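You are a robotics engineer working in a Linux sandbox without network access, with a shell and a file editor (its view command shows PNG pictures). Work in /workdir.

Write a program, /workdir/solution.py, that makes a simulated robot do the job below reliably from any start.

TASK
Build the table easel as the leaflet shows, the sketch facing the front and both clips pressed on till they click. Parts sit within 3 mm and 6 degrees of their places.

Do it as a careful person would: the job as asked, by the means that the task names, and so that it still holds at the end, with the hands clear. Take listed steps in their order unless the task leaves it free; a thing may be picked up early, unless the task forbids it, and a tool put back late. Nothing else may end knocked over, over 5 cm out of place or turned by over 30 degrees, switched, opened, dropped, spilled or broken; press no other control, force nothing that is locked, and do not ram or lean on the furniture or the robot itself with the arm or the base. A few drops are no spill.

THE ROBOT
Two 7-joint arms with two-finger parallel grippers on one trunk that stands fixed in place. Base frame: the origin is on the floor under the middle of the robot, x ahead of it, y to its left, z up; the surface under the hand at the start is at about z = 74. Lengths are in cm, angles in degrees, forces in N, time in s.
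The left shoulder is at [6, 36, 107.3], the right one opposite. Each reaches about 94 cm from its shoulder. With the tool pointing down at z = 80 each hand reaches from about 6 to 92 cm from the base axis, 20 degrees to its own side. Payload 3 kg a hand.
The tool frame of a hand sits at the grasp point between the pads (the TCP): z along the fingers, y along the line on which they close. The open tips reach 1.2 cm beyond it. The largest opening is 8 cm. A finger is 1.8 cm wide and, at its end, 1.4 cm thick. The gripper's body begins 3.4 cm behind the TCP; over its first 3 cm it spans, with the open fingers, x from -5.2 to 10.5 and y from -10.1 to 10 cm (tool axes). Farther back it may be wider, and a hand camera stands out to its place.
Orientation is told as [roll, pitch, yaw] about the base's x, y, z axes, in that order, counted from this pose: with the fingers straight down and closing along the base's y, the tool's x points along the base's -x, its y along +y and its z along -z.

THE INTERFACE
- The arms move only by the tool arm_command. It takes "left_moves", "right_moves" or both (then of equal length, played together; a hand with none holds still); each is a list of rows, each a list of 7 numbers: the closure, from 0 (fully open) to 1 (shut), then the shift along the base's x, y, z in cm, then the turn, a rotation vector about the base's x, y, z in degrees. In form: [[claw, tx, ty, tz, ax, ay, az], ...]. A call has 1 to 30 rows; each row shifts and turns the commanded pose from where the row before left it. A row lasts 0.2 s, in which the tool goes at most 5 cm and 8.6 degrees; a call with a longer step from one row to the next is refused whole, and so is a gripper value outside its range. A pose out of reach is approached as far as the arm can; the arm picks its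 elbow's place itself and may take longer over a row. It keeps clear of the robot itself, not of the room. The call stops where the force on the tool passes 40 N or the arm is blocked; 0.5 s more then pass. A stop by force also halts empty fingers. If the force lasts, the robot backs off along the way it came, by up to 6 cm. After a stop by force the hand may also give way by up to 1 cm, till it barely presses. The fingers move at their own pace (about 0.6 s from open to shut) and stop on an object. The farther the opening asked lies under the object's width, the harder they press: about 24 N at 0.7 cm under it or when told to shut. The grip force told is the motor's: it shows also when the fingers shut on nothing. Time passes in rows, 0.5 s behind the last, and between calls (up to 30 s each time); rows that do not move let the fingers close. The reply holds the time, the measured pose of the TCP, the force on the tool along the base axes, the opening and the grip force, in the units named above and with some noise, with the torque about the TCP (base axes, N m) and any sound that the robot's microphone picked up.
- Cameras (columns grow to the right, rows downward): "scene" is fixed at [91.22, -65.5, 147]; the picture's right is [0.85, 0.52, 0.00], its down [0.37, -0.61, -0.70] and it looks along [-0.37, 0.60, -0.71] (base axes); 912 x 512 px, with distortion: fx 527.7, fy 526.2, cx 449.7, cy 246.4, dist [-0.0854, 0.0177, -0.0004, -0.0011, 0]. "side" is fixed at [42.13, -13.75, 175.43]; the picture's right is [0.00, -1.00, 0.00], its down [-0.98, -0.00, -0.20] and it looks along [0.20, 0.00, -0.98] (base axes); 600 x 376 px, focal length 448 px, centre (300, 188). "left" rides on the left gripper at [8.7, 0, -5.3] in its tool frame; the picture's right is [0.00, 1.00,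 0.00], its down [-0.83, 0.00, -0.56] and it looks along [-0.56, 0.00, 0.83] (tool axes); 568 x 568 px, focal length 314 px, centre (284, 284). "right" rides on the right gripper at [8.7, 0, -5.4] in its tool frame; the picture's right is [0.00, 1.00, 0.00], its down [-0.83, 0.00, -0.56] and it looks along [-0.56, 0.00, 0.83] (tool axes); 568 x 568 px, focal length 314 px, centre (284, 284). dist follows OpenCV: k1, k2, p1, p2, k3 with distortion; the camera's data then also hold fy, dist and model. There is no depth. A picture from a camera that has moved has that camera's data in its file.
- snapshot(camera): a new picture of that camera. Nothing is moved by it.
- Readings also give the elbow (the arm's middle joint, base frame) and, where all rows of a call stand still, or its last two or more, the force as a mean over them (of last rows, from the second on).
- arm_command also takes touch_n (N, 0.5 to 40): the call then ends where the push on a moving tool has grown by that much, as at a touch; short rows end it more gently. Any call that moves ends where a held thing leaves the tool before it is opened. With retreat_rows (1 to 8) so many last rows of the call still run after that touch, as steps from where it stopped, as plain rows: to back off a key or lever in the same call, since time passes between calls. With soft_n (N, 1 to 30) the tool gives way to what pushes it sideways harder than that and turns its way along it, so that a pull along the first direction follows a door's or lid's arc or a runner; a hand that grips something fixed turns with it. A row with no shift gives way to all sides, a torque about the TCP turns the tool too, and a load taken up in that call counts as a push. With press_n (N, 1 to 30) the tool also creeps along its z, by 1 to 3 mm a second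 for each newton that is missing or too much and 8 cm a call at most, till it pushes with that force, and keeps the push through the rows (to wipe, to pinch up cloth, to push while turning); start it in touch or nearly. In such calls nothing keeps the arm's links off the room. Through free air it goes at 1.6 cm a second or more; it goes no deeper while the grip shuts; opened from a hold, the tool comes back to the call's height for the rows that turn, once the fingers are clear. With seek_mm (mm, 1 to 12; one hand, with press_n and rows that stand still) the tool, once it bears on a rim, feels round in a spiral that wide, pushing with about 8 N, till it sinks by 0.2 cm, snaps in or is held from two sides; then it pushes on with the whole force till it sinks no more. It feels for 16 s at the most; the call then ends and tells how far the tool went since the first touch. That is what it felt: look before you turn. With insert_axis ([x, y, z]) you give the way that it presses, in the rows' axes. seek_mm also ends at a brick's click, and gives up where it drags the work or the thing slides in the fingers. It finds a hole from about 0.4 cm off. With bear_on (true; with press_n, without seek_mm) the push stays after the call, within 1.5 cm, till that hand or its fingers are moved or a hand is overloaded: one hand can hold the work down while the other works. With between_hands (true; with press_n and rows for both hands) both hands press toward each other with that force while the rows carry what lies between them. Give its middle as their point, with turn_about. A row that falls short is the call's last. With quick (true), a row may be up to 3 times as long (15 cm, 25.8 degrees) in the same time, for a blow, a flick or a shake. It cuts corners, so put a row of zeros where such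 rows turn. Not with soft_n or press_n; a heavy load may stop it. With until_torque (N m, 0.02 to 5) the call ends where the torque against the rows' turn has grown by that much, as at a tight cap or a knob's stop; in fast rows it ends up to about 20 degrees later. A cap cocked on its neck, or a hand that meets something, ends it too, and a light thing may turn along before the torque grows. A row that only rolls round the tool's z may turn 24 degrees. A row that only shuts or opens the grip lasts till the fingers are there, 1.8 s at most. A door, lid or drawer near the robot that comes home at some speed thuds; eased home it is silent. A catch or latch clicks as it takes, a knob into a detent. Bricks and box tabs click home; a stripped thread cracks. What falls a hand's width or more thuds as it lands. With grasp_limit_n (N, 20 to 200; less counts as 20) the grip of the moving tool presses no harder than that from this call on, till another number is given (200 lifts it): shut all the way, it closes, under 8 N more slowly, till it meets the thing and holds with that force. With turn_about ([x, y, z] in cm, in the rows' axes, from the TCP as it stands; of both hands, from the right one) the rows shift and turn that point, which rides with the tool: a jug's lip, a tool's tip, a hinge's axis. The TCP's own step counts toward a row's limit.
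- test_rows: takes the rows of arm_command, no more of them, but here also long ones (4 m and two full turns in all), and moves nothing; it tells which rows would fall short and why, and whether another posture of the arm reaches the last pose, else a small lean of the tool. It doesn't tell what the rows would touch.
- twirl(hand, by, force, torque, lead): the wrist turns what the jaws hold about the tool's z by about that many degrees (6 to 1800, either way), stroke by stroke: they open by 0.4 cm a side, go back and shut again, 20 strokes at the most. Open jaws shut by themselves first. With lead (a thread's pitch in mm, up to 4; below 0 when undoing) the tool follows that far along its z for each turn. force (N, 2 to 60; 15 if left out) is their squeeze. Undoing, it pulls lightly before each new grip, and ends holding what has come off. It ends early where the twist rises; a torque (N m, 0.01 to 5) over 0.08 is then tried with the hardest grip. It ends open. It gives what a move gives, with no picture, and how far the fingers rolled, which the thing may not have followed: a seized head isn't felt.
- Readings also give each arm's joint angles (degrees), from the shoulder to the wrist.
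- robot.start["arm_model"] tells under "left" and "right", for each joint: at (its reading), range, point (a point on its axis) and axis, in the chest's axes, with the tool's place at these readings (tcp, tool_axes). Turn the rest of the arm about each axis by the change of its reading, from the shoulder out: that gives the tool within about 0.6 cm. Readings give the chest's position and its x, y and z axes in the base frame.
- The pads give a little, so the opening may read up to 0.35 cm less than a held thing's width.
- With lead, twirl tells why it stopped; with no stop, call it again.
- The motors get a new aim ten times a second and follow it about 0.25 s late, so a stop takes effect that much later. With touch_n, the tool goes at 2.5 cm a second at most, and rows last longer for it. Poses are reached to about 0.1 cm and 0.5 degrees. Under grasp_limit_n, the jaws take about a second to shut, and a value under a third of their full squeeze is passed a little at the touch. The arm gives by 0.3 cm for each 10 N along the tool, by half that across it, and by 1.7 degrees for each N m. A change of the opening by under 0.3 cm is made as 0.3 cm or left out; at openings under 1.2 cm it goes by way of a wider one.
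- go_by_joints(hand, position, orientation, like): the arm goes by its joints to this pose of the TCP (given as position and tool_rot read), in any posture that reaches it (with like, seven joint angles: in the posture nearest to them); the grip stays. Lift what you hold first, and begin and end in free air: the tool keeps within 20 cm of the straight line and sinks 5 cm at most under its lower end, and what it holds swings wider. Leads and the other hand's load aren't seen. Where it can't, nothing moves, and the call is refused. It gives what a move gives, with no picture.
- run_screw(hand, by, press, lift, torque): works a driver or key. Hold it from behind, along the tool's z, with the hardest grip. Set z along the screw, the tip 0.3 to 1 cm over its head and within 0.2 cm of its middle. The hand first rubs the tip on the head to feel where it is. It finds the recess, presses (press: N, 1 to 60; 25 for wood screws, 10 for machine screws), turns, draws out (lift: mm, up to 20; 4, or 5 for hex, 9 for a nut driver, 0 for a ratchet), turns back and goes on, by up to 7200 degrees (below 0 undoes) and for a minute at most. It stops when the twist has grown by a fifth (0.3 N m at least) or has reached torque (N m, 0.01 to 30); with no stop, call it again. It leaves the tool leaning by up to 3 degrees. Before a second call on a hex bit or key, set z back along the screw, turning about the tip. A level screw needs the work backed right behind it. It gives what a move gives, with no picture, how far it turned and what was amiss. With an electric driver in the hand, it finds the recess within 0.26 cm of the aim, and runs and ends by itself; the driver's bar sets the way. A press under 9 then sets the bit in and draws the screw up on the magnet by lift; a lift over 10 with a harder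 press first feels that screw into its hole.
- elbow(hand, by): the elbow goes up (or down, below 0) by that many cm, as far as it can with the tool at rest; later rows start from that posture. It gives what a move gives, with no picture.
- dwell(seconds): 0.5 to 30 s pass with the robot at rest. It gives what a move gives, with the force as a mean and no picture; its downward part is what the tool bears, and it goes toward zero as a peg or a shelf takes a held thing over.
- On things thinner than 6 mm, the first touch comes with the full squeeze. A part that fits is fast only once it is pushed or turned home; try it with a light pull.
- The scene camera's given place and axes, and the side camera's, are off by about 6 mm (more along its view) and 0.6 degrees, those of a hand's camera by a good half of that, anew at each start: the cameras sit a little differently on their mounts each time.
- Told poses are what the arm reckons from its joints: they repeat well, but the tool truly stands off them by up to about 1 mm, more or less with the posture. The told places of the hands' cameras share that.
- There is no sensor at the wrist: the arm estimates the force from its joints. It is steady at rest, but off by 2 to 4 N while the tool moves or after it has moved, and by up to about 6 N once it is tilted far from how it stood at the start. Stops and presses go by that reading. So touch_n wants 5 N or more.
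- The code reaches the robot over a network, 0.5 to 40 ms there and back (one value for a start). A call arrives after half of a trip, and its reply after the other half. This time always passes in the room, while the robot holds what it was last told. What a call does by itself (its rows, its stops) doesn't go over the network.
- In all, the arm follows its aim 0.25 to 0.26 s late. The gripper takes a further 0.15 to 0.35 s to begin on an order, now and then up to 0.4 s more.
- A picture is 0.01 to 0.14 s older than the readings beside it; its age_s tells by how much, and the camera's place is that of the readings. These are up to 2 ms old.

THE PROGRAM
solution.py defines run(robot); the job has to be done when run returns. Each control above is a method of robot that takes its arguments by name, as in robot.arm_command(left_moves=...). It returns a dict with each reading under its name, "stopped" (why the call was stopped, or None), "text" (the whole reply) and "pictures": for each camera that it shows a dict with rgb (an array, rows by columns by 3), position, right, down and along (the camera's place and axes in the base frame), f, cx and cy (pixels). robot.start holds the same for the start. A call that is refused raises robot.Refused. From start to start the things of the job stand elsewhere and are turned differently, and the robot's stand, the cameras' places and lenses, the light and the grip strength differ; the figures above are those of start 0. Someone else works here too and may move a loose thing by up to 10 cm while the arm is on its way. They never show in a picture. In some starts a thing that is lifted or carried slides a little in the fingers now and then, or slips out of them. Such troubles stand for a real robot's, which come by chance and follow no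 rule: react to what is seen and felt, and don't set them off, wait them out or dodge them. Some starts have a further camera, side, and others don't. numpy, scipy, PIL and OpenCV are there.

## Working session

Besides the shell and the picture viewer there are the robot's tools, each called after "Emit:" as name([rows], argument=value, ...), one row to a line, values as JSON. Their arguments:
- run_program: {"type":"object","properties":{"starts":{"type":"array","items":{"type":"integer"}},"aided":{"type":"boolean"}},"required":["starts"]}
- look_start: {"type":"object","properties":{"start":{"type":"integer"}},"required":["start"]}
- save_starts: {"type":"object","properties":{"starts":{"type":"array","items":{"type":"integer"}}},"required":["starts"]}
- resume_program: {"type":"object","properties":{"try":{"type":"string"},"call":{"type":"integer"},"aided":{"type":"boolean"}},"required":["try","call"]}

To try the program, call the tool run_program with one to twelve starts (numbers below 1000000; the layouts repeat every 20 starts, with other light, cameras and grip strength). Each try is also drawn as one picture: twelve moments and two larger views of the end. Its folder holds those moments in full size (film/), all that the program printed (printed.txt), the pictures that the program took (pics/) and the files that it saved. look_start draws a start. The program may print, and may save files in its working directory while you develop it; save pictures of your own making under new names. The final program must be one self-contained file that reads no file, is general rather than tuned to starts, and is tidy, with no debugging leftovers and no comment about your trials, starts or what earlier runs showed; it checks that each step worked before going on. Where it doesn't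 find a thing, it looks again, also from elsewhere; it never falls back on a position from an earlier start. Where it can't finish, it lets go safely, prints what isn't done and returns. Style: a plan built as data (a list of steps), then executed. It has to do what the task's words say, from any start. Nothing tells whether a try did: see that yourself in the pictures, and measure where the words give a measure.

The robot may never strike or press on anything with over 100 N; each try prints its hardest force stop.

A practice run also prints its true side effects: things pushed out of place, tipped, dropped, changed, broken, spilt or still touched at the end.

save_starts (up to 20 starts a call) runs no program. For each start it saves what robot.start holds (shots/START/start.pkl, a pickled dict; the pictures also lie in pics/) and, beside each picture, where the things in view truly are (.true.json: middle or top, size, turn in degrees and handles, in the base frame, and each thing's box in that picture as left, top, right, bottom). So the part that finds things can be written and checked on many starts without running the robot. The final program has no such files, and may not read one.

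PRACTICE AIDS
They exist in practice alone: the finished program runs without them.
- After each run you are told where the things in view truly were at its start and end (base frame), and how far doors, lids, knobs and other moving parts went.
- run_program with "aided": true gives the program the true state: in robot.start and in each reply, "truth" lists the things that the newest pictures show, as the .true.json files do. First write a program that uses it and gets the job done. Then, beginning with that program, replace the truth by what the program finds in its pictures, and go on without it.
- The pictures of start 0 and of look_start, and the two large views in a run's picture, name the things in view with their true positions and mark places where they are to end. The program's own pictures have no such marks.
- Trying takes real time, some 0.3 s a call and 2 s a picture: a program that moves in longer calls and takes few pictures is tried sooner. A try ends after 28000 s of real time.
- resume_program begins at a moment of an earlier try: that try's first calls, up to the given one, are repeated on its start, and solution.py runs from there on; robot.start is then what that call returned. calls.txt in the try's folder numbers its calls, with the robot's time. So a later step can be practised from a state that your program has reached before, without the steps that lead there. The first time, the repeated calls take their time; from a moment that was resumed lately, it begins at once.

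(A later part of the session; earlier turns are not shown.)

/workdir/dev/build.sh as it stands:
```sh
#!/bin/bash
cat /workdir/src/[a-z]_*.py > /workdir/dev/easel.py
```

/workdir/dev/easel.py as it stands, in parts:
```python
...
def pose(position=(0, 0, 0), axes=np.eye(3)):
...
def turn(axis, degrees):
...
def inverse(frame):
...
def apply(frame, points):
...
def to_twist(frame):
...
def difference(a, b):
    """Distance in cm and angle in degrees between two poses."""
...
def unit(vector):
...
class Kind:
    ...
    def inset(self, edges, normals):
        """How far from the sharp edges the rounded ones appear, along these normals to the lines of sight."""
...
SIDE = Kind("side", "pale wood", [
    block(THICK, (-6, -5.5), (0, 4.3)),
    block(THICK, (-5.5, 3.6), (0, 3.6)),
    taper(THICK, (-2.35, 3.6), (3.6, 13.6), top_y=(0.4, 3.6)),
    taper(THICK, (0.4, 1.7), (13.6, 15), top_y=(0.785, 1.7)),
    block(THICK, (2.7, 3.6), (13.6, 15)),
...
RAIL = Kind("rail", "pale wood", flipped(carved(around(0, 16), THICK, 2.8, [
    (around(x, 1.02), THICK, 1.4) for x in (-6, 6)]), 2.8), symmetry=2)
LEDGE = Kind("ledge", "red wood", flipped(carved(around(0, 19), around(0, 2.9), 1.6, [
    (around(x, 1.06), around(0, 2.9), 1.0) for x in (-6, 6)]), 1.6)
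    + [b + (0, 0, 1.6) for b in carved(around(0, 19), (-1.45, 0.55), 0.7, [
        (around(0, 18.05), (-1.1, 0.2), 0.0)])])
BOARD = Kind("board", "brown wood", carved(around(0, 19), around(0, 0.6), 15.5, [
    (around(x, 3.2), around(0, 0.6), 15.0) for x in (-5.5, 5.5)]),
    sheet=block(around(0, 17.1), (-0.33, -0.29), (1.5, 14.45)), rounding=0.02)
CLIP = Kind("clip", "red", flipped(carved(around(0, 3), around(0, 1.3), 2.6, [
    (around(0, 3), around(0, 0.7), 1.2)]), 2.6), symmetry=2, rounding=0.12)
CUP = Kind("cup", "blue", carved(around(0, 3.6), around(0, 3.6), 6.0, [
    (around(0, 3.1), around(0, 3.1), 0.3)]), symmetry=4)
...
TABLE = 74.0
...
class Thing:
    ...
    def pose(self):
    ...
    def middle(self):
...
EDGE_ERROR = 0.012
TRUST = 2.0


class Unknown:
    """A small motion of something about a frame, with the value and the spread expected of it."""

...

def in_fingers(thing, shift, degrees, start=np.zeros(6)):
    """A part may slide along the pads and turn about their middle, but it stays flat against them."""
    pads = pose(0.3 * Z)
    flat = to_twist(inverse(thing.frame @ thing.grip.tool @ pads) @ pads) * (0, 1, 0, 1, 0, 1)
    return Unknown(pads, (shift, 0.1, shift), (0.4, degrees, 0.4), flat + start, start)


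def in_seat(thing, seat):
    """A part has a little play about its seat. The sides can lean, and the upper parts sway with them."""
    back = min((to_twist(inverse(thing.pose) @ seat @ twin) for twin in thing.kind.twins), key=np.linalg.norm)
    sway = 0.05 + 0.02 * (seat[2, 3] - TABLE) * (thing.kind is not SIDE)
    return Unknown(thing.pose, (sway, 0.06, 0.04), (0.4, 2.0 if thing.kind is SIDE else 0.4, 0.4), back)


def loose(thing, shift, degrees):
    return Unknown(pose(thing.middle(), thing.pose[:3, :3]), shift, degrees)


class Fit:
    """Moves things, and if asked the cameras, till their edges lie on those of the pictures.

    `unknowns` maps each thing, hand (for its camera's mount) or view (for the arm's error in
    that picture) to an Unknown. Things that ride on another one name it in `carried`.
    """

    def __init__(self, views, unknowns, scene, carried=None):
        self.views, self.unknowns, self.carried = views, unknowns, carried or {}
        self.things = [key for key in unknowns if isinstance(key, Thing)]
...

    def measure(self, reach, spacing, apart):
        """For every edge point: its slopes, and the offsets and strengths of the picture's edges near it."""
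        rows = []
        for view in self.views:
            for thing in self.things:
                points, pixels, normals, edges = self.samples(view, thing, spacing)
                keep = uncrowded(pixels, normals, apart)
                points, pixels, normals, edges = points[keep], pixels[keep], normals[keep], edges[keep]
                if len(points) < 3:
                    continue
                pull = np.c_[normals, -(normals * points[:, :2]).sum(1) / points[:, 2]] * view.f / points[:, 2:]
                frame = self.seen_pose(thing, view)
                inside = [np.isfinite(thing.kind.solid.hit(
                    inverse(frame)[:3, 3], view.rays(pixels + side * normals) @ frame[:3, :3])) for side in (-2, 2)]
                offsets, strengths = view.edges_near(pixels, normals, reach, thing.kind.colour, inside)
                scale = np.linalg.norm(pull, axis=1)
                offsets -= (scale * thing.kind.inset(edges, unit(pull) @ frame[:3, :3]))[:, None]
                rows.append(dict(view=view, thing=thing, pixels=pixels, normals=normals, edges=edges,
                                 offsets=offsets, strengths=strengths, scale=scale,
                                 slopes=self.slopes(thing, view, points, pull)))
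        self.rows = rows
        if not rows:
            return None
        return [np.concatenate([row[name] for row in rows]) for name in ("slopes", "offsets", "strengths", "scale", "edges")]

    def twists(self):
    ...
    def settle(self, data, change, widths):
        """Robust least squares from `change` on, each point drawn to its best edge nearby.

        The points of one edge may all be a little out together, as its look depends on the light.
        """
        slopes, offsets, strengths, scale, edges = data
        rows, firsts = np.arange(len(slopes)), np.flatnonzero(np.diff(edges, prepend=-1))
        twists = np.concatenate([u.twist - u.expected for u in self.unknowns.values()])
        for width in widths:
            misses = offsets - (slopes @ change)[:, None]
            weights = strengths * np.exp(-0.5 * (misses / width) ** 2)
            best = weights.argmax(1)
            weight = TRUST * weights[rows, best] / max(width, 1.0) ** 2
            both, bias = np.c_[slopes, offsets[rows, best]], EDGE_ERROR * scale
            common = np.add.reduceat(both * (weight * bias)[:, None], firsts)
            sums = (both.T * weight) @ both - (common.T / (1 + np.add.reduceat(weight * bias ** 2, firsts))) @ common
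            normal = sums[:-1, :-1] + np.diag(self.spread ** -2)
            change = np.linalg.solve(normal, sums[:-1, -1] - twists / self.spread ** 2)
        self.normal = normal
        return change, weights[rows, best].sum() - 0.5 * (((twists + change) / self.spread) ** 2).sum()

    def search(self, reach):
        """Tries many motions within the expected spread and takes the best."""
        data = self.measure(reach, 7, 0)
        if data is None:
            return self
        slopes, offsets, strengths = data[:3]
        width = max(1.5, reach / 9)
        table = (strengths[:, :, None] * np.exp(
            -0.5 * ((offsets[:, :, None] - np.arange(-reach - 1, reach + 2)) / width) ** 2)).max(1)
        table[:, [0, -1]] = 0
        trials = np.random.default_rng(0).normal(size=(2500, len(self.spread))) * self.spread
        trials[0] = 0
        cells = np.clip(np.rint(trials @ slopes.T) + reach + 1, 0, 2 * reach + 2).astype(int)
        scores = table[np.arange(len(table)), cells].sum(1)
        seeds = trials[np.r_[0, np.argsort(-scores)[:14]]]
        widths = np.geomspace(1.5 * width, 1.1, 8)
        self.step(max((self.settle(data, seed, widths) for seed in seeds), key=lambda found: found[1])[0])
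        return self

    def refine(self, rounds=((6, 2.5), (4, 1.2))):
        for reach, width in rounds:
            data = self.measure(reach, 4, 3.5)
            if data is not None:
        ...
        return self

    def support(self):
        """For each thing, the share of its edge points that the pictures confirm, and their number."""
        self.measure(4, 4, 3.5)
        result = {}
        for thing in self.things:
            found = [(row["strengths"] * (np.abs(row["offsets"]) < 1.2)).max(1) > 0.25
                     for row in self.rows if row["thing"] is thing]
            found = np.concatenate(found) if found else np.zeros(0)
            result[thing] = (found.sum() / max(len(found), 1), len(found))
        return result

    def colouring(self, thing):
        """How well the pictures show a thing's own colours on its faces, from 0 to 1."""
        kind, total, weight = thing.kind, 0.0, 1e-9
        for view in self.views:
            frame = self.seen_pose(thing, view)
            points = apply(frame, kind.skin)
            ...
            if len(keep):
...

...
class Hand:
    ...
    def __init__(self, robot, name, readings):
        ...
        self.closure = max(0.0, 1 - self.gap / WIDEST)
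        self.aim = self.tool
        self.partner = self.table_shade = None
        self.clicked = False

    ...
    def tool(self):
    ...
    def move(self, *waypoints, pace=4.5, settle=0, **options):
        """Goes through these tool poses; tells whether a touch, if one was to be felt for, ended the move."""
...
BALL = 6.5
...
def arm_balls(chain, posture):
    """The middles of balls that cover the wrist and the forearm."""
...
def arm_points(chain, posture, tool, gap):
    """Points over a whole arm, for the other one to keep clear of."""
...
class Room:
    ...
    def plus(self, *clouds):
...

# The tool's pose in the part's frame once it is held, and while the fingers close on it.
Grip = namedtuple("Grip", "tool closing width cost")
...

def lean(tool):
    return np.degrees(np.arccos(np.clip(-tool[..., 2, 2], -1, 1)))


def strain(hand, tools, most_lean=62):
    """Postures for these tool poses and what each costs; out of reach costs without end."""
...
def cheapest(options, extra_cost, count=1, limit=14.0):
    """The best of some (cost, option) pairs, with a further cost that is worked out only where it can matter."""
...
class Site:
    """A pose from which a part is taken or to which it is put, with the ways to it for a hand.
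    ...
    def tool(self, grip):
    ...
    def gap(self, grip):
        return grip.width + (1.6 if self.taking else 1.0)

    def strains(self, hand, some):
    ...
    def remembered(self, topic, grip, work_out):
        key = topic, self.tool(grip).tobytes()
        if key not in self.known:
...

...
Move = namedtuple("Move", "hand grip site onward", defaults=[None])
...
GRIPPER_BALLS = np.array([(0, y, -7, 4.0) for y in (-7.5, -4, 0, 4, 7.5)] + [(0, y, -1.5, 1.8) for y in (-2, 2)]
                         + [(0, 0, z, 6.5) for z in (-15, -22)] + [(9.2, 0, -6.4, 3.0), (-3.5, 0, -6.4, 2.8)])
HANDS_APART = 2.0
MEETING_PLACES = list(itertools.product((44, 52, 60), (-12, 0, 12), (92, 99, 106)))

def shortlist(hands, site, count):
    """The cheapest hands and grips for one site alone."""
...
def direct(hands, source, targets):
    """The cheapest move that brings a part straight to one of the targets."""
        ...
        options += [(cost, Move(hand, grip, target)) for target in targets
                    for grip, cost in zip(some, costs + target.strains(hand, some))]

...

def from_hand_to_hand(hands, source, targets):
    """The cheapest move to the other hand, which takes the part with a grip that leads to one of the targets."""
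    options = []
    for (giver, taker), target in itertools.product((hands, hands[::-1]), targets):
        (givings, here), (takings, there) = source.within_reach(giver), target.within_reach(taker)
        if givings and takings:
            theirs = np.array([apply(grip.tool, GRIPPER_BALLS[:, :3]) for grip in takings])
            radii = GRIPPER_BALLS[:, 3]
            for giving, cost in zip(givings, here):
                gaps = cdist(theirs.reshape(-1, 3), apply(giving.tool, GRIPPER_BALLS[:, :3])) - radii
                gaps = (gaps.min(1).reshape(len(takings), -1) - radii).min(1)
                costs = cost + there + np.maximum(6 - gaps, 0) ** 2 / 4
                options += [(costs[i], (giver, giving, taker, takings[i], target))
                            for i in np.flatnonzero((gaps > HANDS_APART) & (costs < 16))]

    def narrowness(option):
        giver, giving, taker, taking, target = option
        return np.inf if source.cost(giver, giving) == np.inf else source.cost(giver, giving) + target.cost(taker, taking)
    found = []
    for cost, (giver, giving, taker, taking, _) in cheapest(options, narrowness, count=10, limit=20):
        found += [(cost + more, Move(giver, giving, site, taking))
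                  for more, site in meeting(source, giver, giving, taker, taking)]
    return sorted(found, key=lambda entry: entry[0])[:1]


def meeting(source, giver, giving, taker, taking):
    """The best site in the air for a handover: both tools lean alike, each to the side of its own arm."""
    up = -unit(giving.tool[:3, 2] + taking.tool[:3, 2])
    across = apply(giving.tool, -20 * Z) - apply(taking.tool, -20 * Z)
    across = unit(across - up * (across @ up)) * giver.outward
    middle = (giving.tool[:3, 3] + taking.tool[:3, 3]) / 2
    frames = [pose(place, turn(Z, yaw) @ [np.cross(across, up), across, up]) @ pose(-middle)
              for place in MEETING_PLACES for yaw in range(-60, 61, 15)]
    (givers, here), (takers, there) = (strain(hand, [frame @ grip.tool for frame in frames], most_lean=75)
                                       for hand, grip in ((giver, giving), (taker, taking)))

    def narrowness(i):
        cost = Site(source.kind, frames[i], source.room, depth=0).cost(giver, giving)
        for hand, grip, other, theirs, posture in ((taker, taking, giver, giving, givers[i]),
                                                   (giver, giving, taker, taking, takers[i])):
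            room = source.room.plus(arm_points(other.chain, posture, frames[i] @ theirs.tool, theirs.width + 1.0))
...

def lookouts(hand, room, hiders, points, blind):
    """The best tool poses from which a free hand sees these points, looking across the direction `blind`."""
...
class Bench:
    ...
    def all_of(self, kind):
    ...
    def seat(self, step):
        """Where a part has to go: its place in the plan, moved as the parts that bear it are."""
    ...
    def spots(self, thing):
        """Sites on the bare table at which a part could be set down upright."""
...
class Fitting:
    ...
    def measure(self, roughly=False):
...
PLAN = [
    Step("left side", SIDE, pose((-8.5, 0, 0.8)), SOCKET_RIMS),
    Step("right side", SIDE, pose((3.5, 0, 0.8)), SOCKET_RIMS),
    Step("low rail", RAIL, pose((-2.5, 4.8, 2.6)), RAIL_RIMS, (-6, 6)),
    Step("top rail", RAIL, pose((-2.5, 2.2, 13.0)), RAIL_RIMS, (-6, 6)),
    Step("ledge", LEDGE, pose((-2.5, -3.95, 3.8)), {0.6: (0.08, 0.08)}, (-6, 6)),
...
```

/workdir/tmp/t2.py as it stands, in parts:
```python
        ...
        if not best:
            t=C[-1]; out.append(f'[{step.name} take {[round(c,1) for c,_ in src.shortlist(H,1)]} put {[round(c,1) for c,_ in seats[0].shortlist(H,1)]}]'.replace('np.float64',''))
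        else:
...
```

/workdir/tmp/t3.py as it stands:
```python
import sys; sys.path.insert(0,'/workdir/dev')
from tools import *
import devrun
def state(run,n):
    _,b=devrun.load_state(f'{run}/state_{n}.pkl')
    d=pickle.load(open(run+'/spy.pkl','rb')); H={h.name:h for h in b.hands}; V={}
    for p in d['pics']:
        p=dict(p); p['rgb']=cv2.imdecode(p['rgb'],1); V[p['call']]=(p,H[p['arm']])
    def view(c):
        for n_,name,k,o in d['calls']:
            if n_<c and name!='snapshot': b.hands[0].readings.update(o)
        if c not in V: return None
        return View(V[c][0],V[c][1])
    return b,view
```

View /workdir/tmp/a.png

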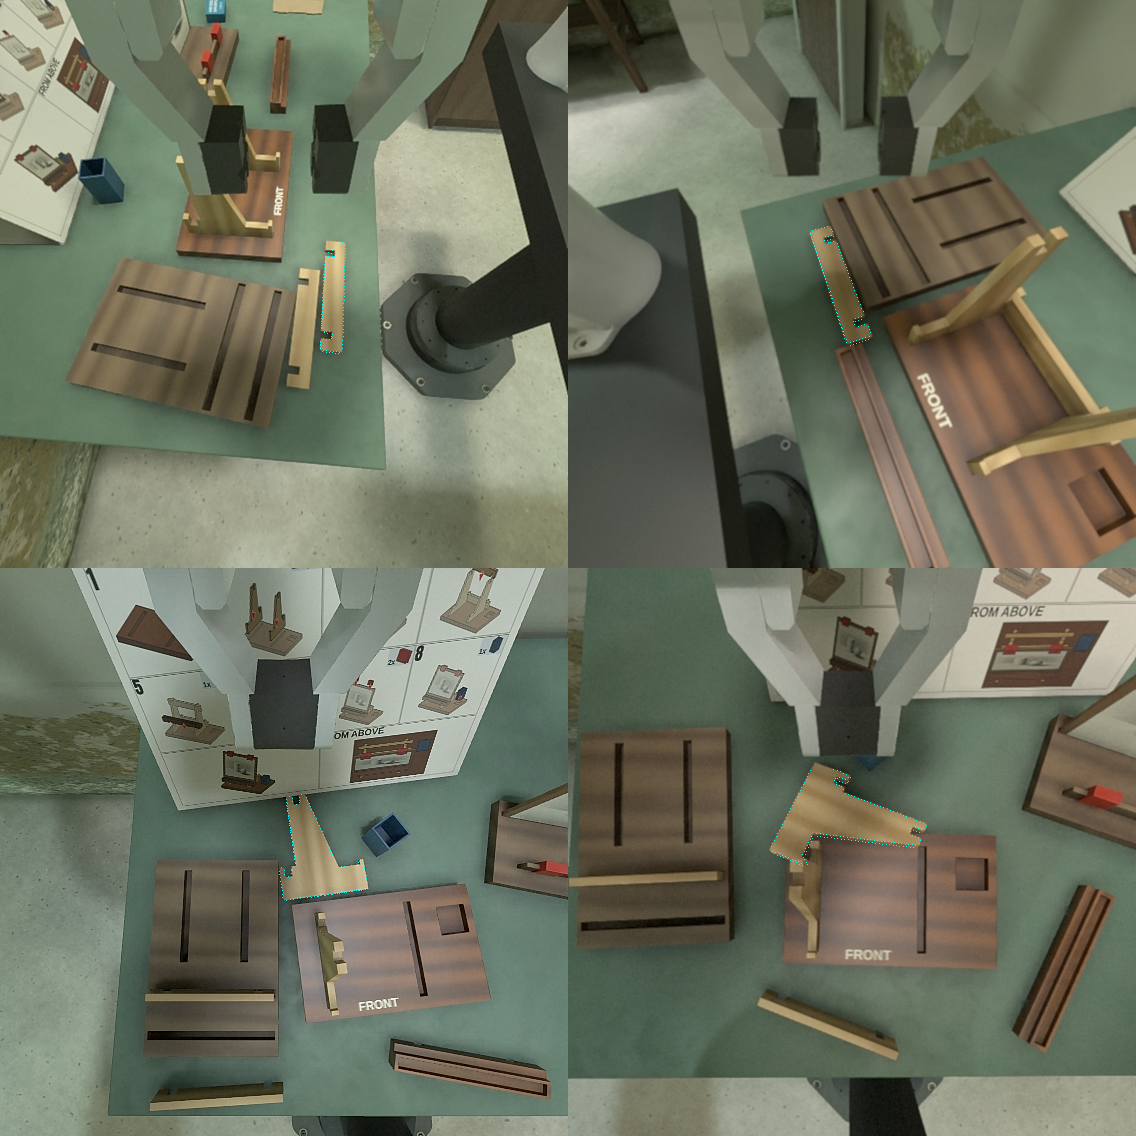

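```bash
cd /workdir; cp -r src tmp/src_v4; cat > tmp/ed.py <<'E'
def sub(f,a,b,n=1):
    p='/workdir/src/'+[x for x in __import__('os').listdir('/workdir/src') if x.startswith(f+'_')][0]
    s=open(p).read()
    assert s.count(a)>=1,(f,a[:60])
    assert n!=1 or s.count(a)==1,(f,'many',a[:60])
    open(p,'w').write(s.replace(a,b))
def between(f,a,b,new):
    p='/workdir/src/'+[x for x in __import__('os').listdir('/workdir/src') if x.startswith(f+'_')][0]
    s=open(p).read()
    assert s.count(a)==1,(f,a[:60],s.count(a))
    i=s.index(a); j=len(s) if b is None else s.index(b,i+1)
    open(p,'w').write(s[:i]+new+s[j:])
E
cat > tmp/e1.py <<'E'
import sys; sys.path.insert(0,'/workdir/tmp')
from ed import *
# ---- fit
between('d','def in_fingers','def loose','''def in_fingers(thing, shift, degrees, start=np.zeros(6)):
    """A part may slide along the pads and turn about their middle, but it stays flat against them."""
    pads, rock = pose(0.3 * Z), thing.grip.rock
    flat = to_twist(inverse(thing.frame @ thing.grip.tool @ pads) @ pads) * (0, 1, 0, 1, 0, 1)
    return Unknown(pads, (shift, 0.1, shift), (rock, degrees, rock), flat + start, start)


def in_seat(thing, seat):
    """A part has a little play about its seat."""
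    back = min((to_twist(inverse(thing.pose) @ seat @ twin) for twin in thing.kind.twins), key=np.linalg.norm)
    sway = 0.05 + 0.02 * (seat[2, 3] - TABLE)
    return Unknown(thing.pose, *PLAY.get(thing.kind, ((sway, 0.06, 0.04), 0.4)), back)


''')
sub('d','''TRUST = 2.0
''','''TRUST = 2.0
# The shifts and turns that some parts are free to make in their seats. The others sway with the sides.
PLAY = {SIDE: ((0.05, 0.06, 0.04), (0.4, 2.0, 0.4)), BOARD: ((0.3, 0.2, 0.05), (1.0, 0.4, 0.4)),
        CLIP: ((0.3, 0.1, 0.06), 1.0)}
''')
sub('d','''                scale = np.linalg.norm(pull, axis=1)
                offsets -= (scale * thing.kind.inset(edges, unit(pull) @ frame[:3, :3]))[:, None]
                rows.append(dict(view=view, thing=thing, pixels=pixels, normals=normals, edges=edges,
                                 offsets=offsets, strengths=strengths, scale=scale,
                                 slopes=self.slopes(thing, view, points, pull)))
        self.rows = rows
        if not rows:
            return None
        return [np.concatenate([row[name] for row in rows]) for name in ("slopes", "offsets", "strengths", "scale", "edges")]
''','''                scale, ways = np.linalg.norm(pull, axis=1), unit(pull) @ frame[:3, :3]
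                offsets -= (scale * thing.kind.inset(edges, ways))[:, None]
                rows.append((thing, EdgePoints(self.slopes(thing, view, points, pull), offsets, strengths,
                                               scale, edges, ways)))
        return rows
''')
sub('d','''    def measure(self, reach, spacing, apart):
        """For every edge point: its slopes, and the offsets and strengths of the picture's edges near it."""
''','''    def measure(self, reach, spacing, apart):
        """The edge points of each thing in each picture."""
''')
sub('d','''class Fit:
''','''# For every point: how the unknowns move it, the offsets and strengths of the picture's edges near it, the
# pixels in a centimetre, the edge that it lies on, and the direction in the part along which it measures.
EdgePoints = namedtuple("EdgePoints", "slopes offsets strengths scale edges ways")


def joined(rows):
    return EdgePoints(*map(np.concatenate, zip(*(points for _, points in rows)))) if rows else None


class Fit:
''')
sub('d','slopes, offsets, strengths, scale, edges = data','slopes, offsets, strengths, scale, edges, _ = data')
sub('d','data = self.measure(reach, 7, 0)','data = joined(self.measure(reach, 7, 0))')
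sub('d','data = self.measure(reach, 4, 3.5)','data = joined(self.measure(reach, 4, 3.5))')
sub('d','''        self.normal = normal
''','')
between('d','    def support(self):','    def colouring','''    def support(self):
        """For each thing, the share of its edge points that the pictures confirm, and their number.

        The edges across each of its axes count on their own too, so that a bar's long edges can't outvote its ends.
        """
        rows, result = self.measure(4, 4, 3.5), dict.fromkeys(self.things, (0.0, 0))
        for thing in self.things:
            data = joined([row for row in rows if row[0] is thing])
            if data is not None:
                found, weights = (data.strengths * (np.abs(data.offsets) < 1.2)).max(1) > 0.25, data.ways ** 2
                by_axis = (found @ weights + 6 * found.mean()) / (weights.sum(0) + 6)
                result[thing] = min(found.mean(), by_axis.min() + 0.2), len(found)
                self.detail = getattr(self, "detail", {}) | {thing: (found.mean(), by_axis)}  # dev
        return result

''')
# ---- arm
sub('f','''        self.aim = self.tool
        return self.move(goal, pace=0.15''','''        self.aim = between(self.aim, self.tool, 0.3)
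        return self.move(goal, pace=0.15''')
# ---- grips
between('h','# The tool\'s pose in the part','def lean','''# tool, closing: the tool's pose in the part's frame once it is held, and while the fingers close on it;
# slack: how much wider than the part they open for it; rock: by how many degrees it can rock between the pads.
Grip = namedtuple("Grip", "tool closing width cost slack rock", defaults=[1.6, 0.4])

# Where each part can be pinched: the point between the pads, the line on which they close, the width, a cost.
PINCHES = {
    SIDE: [((0, 0.7, 12.3), X, 0.9, 0)] + [((0, y, z), X, 0.9, 4) for y, z in ((-4.6, 2), (4.8, 2), (0, 1.2), (2.4, 9))],
    RAIL: [((x, 0, z), Y, 0.9, 0.3 * abs(x) + cost) for x in (0, -0.6, 0.6, -3, 3, -7.5, 7.5)
           for z, cost in ((1.8, 0), (2.6, 0.4), (1.0, 2))],
    LEDGE: [((x, 0, z), Y, 2.9, 0.1 * abs(x) + cost) for x in (0, -4, 4, -8.3, 8.3, -8.8, 8.8)
            for z, cost in ((1.5, 0), (1.8, 0.3), (0.6, 2))],
    BOARD: [((x, 0, z), Y, 0.6, 0.2 * abs(x) + z - 13.3) for x in (0, -2.5, 2.5, -8.3, 8.3) for z in (13.3, 14.1)]
    + [((x, 0, z), Y, 0.6, 4) for x, z in ((-8.3, 8), (8.3, 8), (-8.3, 1.4), (0, 1.4), (8.3, 1.4))],
    CLIP: [((x, 0, 2.0), Y, 1.3, 3 * abs(x)) for x in (0, -0.4, 0.4)] + [((0, 0, 0.9), Y, 1.3, 4)],
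    CUP: [(x * np.cross(across, Z) + z * Z, across, 3.6, 0.3 * abs(x) + cost) for across in (X, Y)
          for x in (0, -1.1, 1.1) for z, cost in ((4.6, 0), (5.3, 0.3), (6.0, 0.8), (0.8, 3))]
    + [(y * across + 5.2 * Z, across, 0.25, 2) for across in (X, Y) for y in (-1.675, 1.675)],
}
# A light bar that stands close to something may be taken askew: it tips into line with the pads.
SKEWS = {RAIL: (0, -15, 15), LEDGE: (0, -12, 12)}
# The same for parts that lie flat, which only the fingertips get round. A side's upright is a wedge.
WEDGE = turn(X, -7.7) @ Y
TIP_PINCHES = {
    SIDE: [((0, -3.9, 1.8), Z, 3.6, 1), ((0, 5.2, 2.3), Z, 4.6, 2)]
    + [((0, 0.13 + 0.1375 * z, z), WEDGE, 7.1 - 0.273 * z, 2) for z in (6.3, 8.5, 11)],
    RAIL: [((x, 0, 1.4), Z, 2.8, 1 + 0.1 * abs(x)) for x in (0, -2, 2, -4.3, 4.3, -7.4, 7.4, -7.9, 7.9)],
    LEDGE: [((x, 0, 1.15), Z, 2.3, 1 + 0.1 * abs(x)) for x in (0, -4, 4, -8.5, 8.5)],
    CLIP: [((0, 0, 1.9), X, 3.0, 1)],
}


def tool_axes(across, along):
    """The two ways to hold the tool along one line and close it along another: with the camera to either side."""
    return [np.c_[np.cross(way, along), way, along] for way in (across, -across)]


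@functools.cache
def grips(kind):
    """All grips on a part: each pinch from every direction."""
    found = []
    for (point, across, width, cost), skew in itertools.product(PINCHES[kind], SKEWS.get(kind, (0,))):
        for along in (turn(across, degrees) @ -Z for degrees in np.arange(0, 360, 7.5)):
            if not skew or along[2] < -0.8:
                found += [Grip(pose(point, axes), pose(point, turn(X, skew) @ axes), width, cost + abs(skew) / 5)
                          for axes in tool_axes(across, along)]
    thin = X if kind is SIDE else Y
    for (point, across, width, cost), down in itertools.product(TIP_PINCHES.get(kind, ()), (thin, -thin)):
        for degrees, slack in itertools.product(np.arange(-45, 46, 7.5), (1.6, 0.7)):
            along = turn(across, degrees) @ down
            tips = point + (kind.solid.high @ thin - 0.2) * down
            tcp = tips - (1.2 + 0.9 * abs(np.tan(np.radians(degrees)))) * along
            found += [Grip(pose(tcp, axes), pose(tcp, axes), width, cost + (degrees / 35) ** 2 + 1.6 - slack, slack,
                           5.0 if across is WEDGE else 0.4) for axes in tool_axes(across, along)]
    return found


''')
sub('h','return grip.width + (1.6 if self.taking else 1.0)','return grip.width + (grip.slack if self.taking else 1.0)')
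sub('h','key = topic, self.tool(grip).tobytes()','key = topic, grip.slack, self.tool(grip).tobytes()')
sub('h','''                    for grip, cost in zip(some, costs + target.strains(hand, some))]''','''                    for grip, cost in zip(some, costs + target.strains(hand, some)) if grip.rock < 1]''')
between('h','def from_hand_to_hand','def lookouts','''def from_hand_to_hand(hands, source, targets):
    """The cheapest move to the other hand, which takes the part with a grip that leads to one of the targets."""
    options, radii = [], GRIPPER_BALLS[:, 3]
    for giver, taker in (hands, hands[::-1]):
        givings = shortlist([giver], source, 60)
        takings = [entry for target in targets if givings for entry in shortlist([taker], target, 60)]
        for (here, (_, giving)), (there, (_, taking)) in itertools.product(givings, takings):
            ours, theirs = (apply(grip.tool, GRIPPER_BALLS[:, :3]) for grip in (giving, taking))
            gap = (cdist(ours, theirs) - radii - radii[:, None]).min()
            if gap > HANDS_APART and taking.rock < 1:
                wide = max(np.degrees(np.arccos(np.clip(giving.tool[:3, 2] @ taking.tool[:3, 2], -1, 1))) - 100, 0)
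                options.append((here + there + max(6 - gap, 0) ** 2 / 4 + wide / 20, (giver, giving, taker, taking)))
    found, tried = [], []
    for cost, (giver, giving, taker, taking) in sorted(options, key=lambda entry: entry[0]):
        relation = inverse(giving.tool) @ taking.tool
        if len(found) < 4 and len(tried) < 30 and not any(
                hand is giver and difference(relation, other)[1] < 12 for hand, other in tried):
            tried.append((giver, relation))
            found += [(cost + more, Move(giver, giving, site, taking))
                      for more, site in meeting(source, giver, giving, taker, taking)]
    return sorted(found, key=lambda entry: entry[0])[:1]


def meeting(source, giver, giving, taker, taking):
    """The best site in the air for a handover: both tools lean alike, each to the side of its own arm."""
    across = unit(apply(giving.tool, -20 * Z) - apply(taking.tool, -20 * Z)) * giver.outward
    ahead = unit(np.cross(across, 0.01 * taking.tool[:3, 0] - giving.tool[:3, 2] - taking.tool[:3, 2]))
    centred = pose(axes=[ahead, across, np.cross(ahead, across)]) @ pose(-(giving.tool + taking.tool)[:3, 3] / 2)
    frames = [pose(place, turn(Z, yaw) @ turn(Y, pitch)) @ centred
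              for place in MEETING_PLACES for yaw in range(-50, 51, 25) for pitch in range(0, 360, 30)]
    (givers, here), (takers, there) = (strain(hand, np.array(frames) @ grip.tool, most_lean=95)
                                       for hand, grip in ((giver, giving), (taker, taking)))

    def narrowness(i):
        if cdist(arm_balls(giver.chain, givers[i]), arm_balls(taker.chain, takers[i])).min() < 2 * BALL + 4:
            return np.inf
        cost = Site(source.kind, frames[i], source.room, depth=0).cost(giver, giving)
        for hand, grip, other, theirs, posture in ((taker, taking, giver, giving, givers[i]),
                                                   (giver, giving, taker, taking, takers[i])):
            if cost < np.inf:
                room = source.room.plus(arm_points(other.chain, posture, frames[i] @ theirs.tool, theirs.width + 1.0))
                cost += Site(source.kind, frames[i], room, taking=hand is taker).cost(hand, grip, loaded=False)
        return cost
    costs = here + there + [(frame[2, 3] - TABLE) / 20 for frame in frames]
    likely = sorted(zip(costs, range(len(frames))))[:40]
    return [(cost, Site(source.kind, frames[i], source.room, depth=0))
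            for cost, i in cheapest(likely, narrowness, limit=30)]


''')
sub('h','MEETING_PLACES = list(itertools.product((44, 52, 60), (-12, 0, 12), (92, 99, 106)))','MEETING_PLACES = list(itertools.product((46, 58), (-10, 0, 10), (94, 101, 108)))')
E
python3 tmp/e1.py; dev/build.sh; cat > tmp/u2.py <<'E'
import sys,time; sys.path.insert(0,'/workdir/tmp')
from t3 import *
for run,n,kind in [('runs/028_start3',111,RAIL),('runs/027_start5',210,RAIL),('runs/028_start6',115,SIDE),('runs/028_start12',115,SIDE)]:
    b,view=state(run,n)
    step=[s for s in PLAN if s.name not in b.seated][0]
    for t in b.all_of(kind):
        if t in b.seated.values(): continue
        t0=time.time(); room=b.room(t); src=Site(kind,t.pose,room,taking=True)
        seats=[Site(kind,b.seat(step)@tw_,room,Z,max(step.rims)+.5) for tw_ in kind.twins]
        sl=shortlist(b.hands,src,5)
        print(run,step.name,t.middle().round(1),[(round(c,1),h.name,g.tool[:3,3].round(1),g.slack,round(lean(src.tool(g)))) for c,(h,g) in sl[:3]],round(time.time()-t0))
        for nm,f in (('direct',lambda:direct(b.hands,src,seats)),('h2h',lambda:from_hand_to_hand(b.hands,src,seats)),('h2t',lambda:from_hand_to_hand(b.hands,src,b.spots(t)[::50]))):
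            t0=time.time(); r=f()
            print('  ',nm,[(round(c,1),m.hand.name,m.grip.tool[:3,3].round(1),round(lean(m.site.tool(m.grip))),m.site.frame[:3,3].round(),m.onward and (m.onward.tool[:3,3].round(1),round(lean(m.site.tool(m.onward))))) for c,m in r],round(time.time()-t0))
E
python3 tmp/u2.py 2>&1 | sed 's/np.float64//g; s/array//g'
```

```text
runs/028_start3 low rail [50.5 16.2 74.5] [((3.1), 'left', ([4.3, 1. , 1.4]), 1.6, 1), ((3.5), 'right', ([4.3, 1. , 1.4]), 1.6, 1), ((4.0), 'left', ([4.3, 1. , 1.4]), 0.7, 1)] 1
   direct [] 0
   h2h [((11.9), 'right', ([8.5, 1.2, 1.4]), 50, ([59.,  2., 91.]), (([-3. ,  0. ,  2.6]), 37))] 4
   h2t [((11.2), 'left', ([8.8, 1.2, 1.4]), 52, ([56., 11., 92.]), (([-3. ,  0. ,  1.8]), 41))] 5
runs/028_start3 low rail [54.3 20.9 74.5] [] 1
   direct [] 0
   h2h [] 0
   h2t [] 1
runs/027_start5 top rail [33.3 26.1 74.6] [] 1
   direct [] 0
   h2h [] 0
   h2t [] 1
runs/028_start6 right side [69.3 19.3 74.4] [((3.5), 'left', ([-1. ,  1.6, 11. ]), 1.6, 0), ((4.4), 'left', ([-1. ,  1.6, 11. ]), 0.7, 0), ((4.7), 'left', ([-1.1,  1.7, 11.2]), 1.6, 7)] 1
   direct [] 0
   h2h [] 1
   h2t [] 3
runs/028_start12 right side [62.5  7.7 76.4] [((3.0), 'left', ([-1.2,  1.7, 11.6]), 1.6, 23), ((3.1), 'right', ([-1.2,  1.7, 11.6]), 1.6, 23), ((3.5), 'left', ([-1.2,  1.8, 11.9]), 1.6, 30)] 1
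   direct [] 0
   h2h [] 2
   h2t [] 3
```

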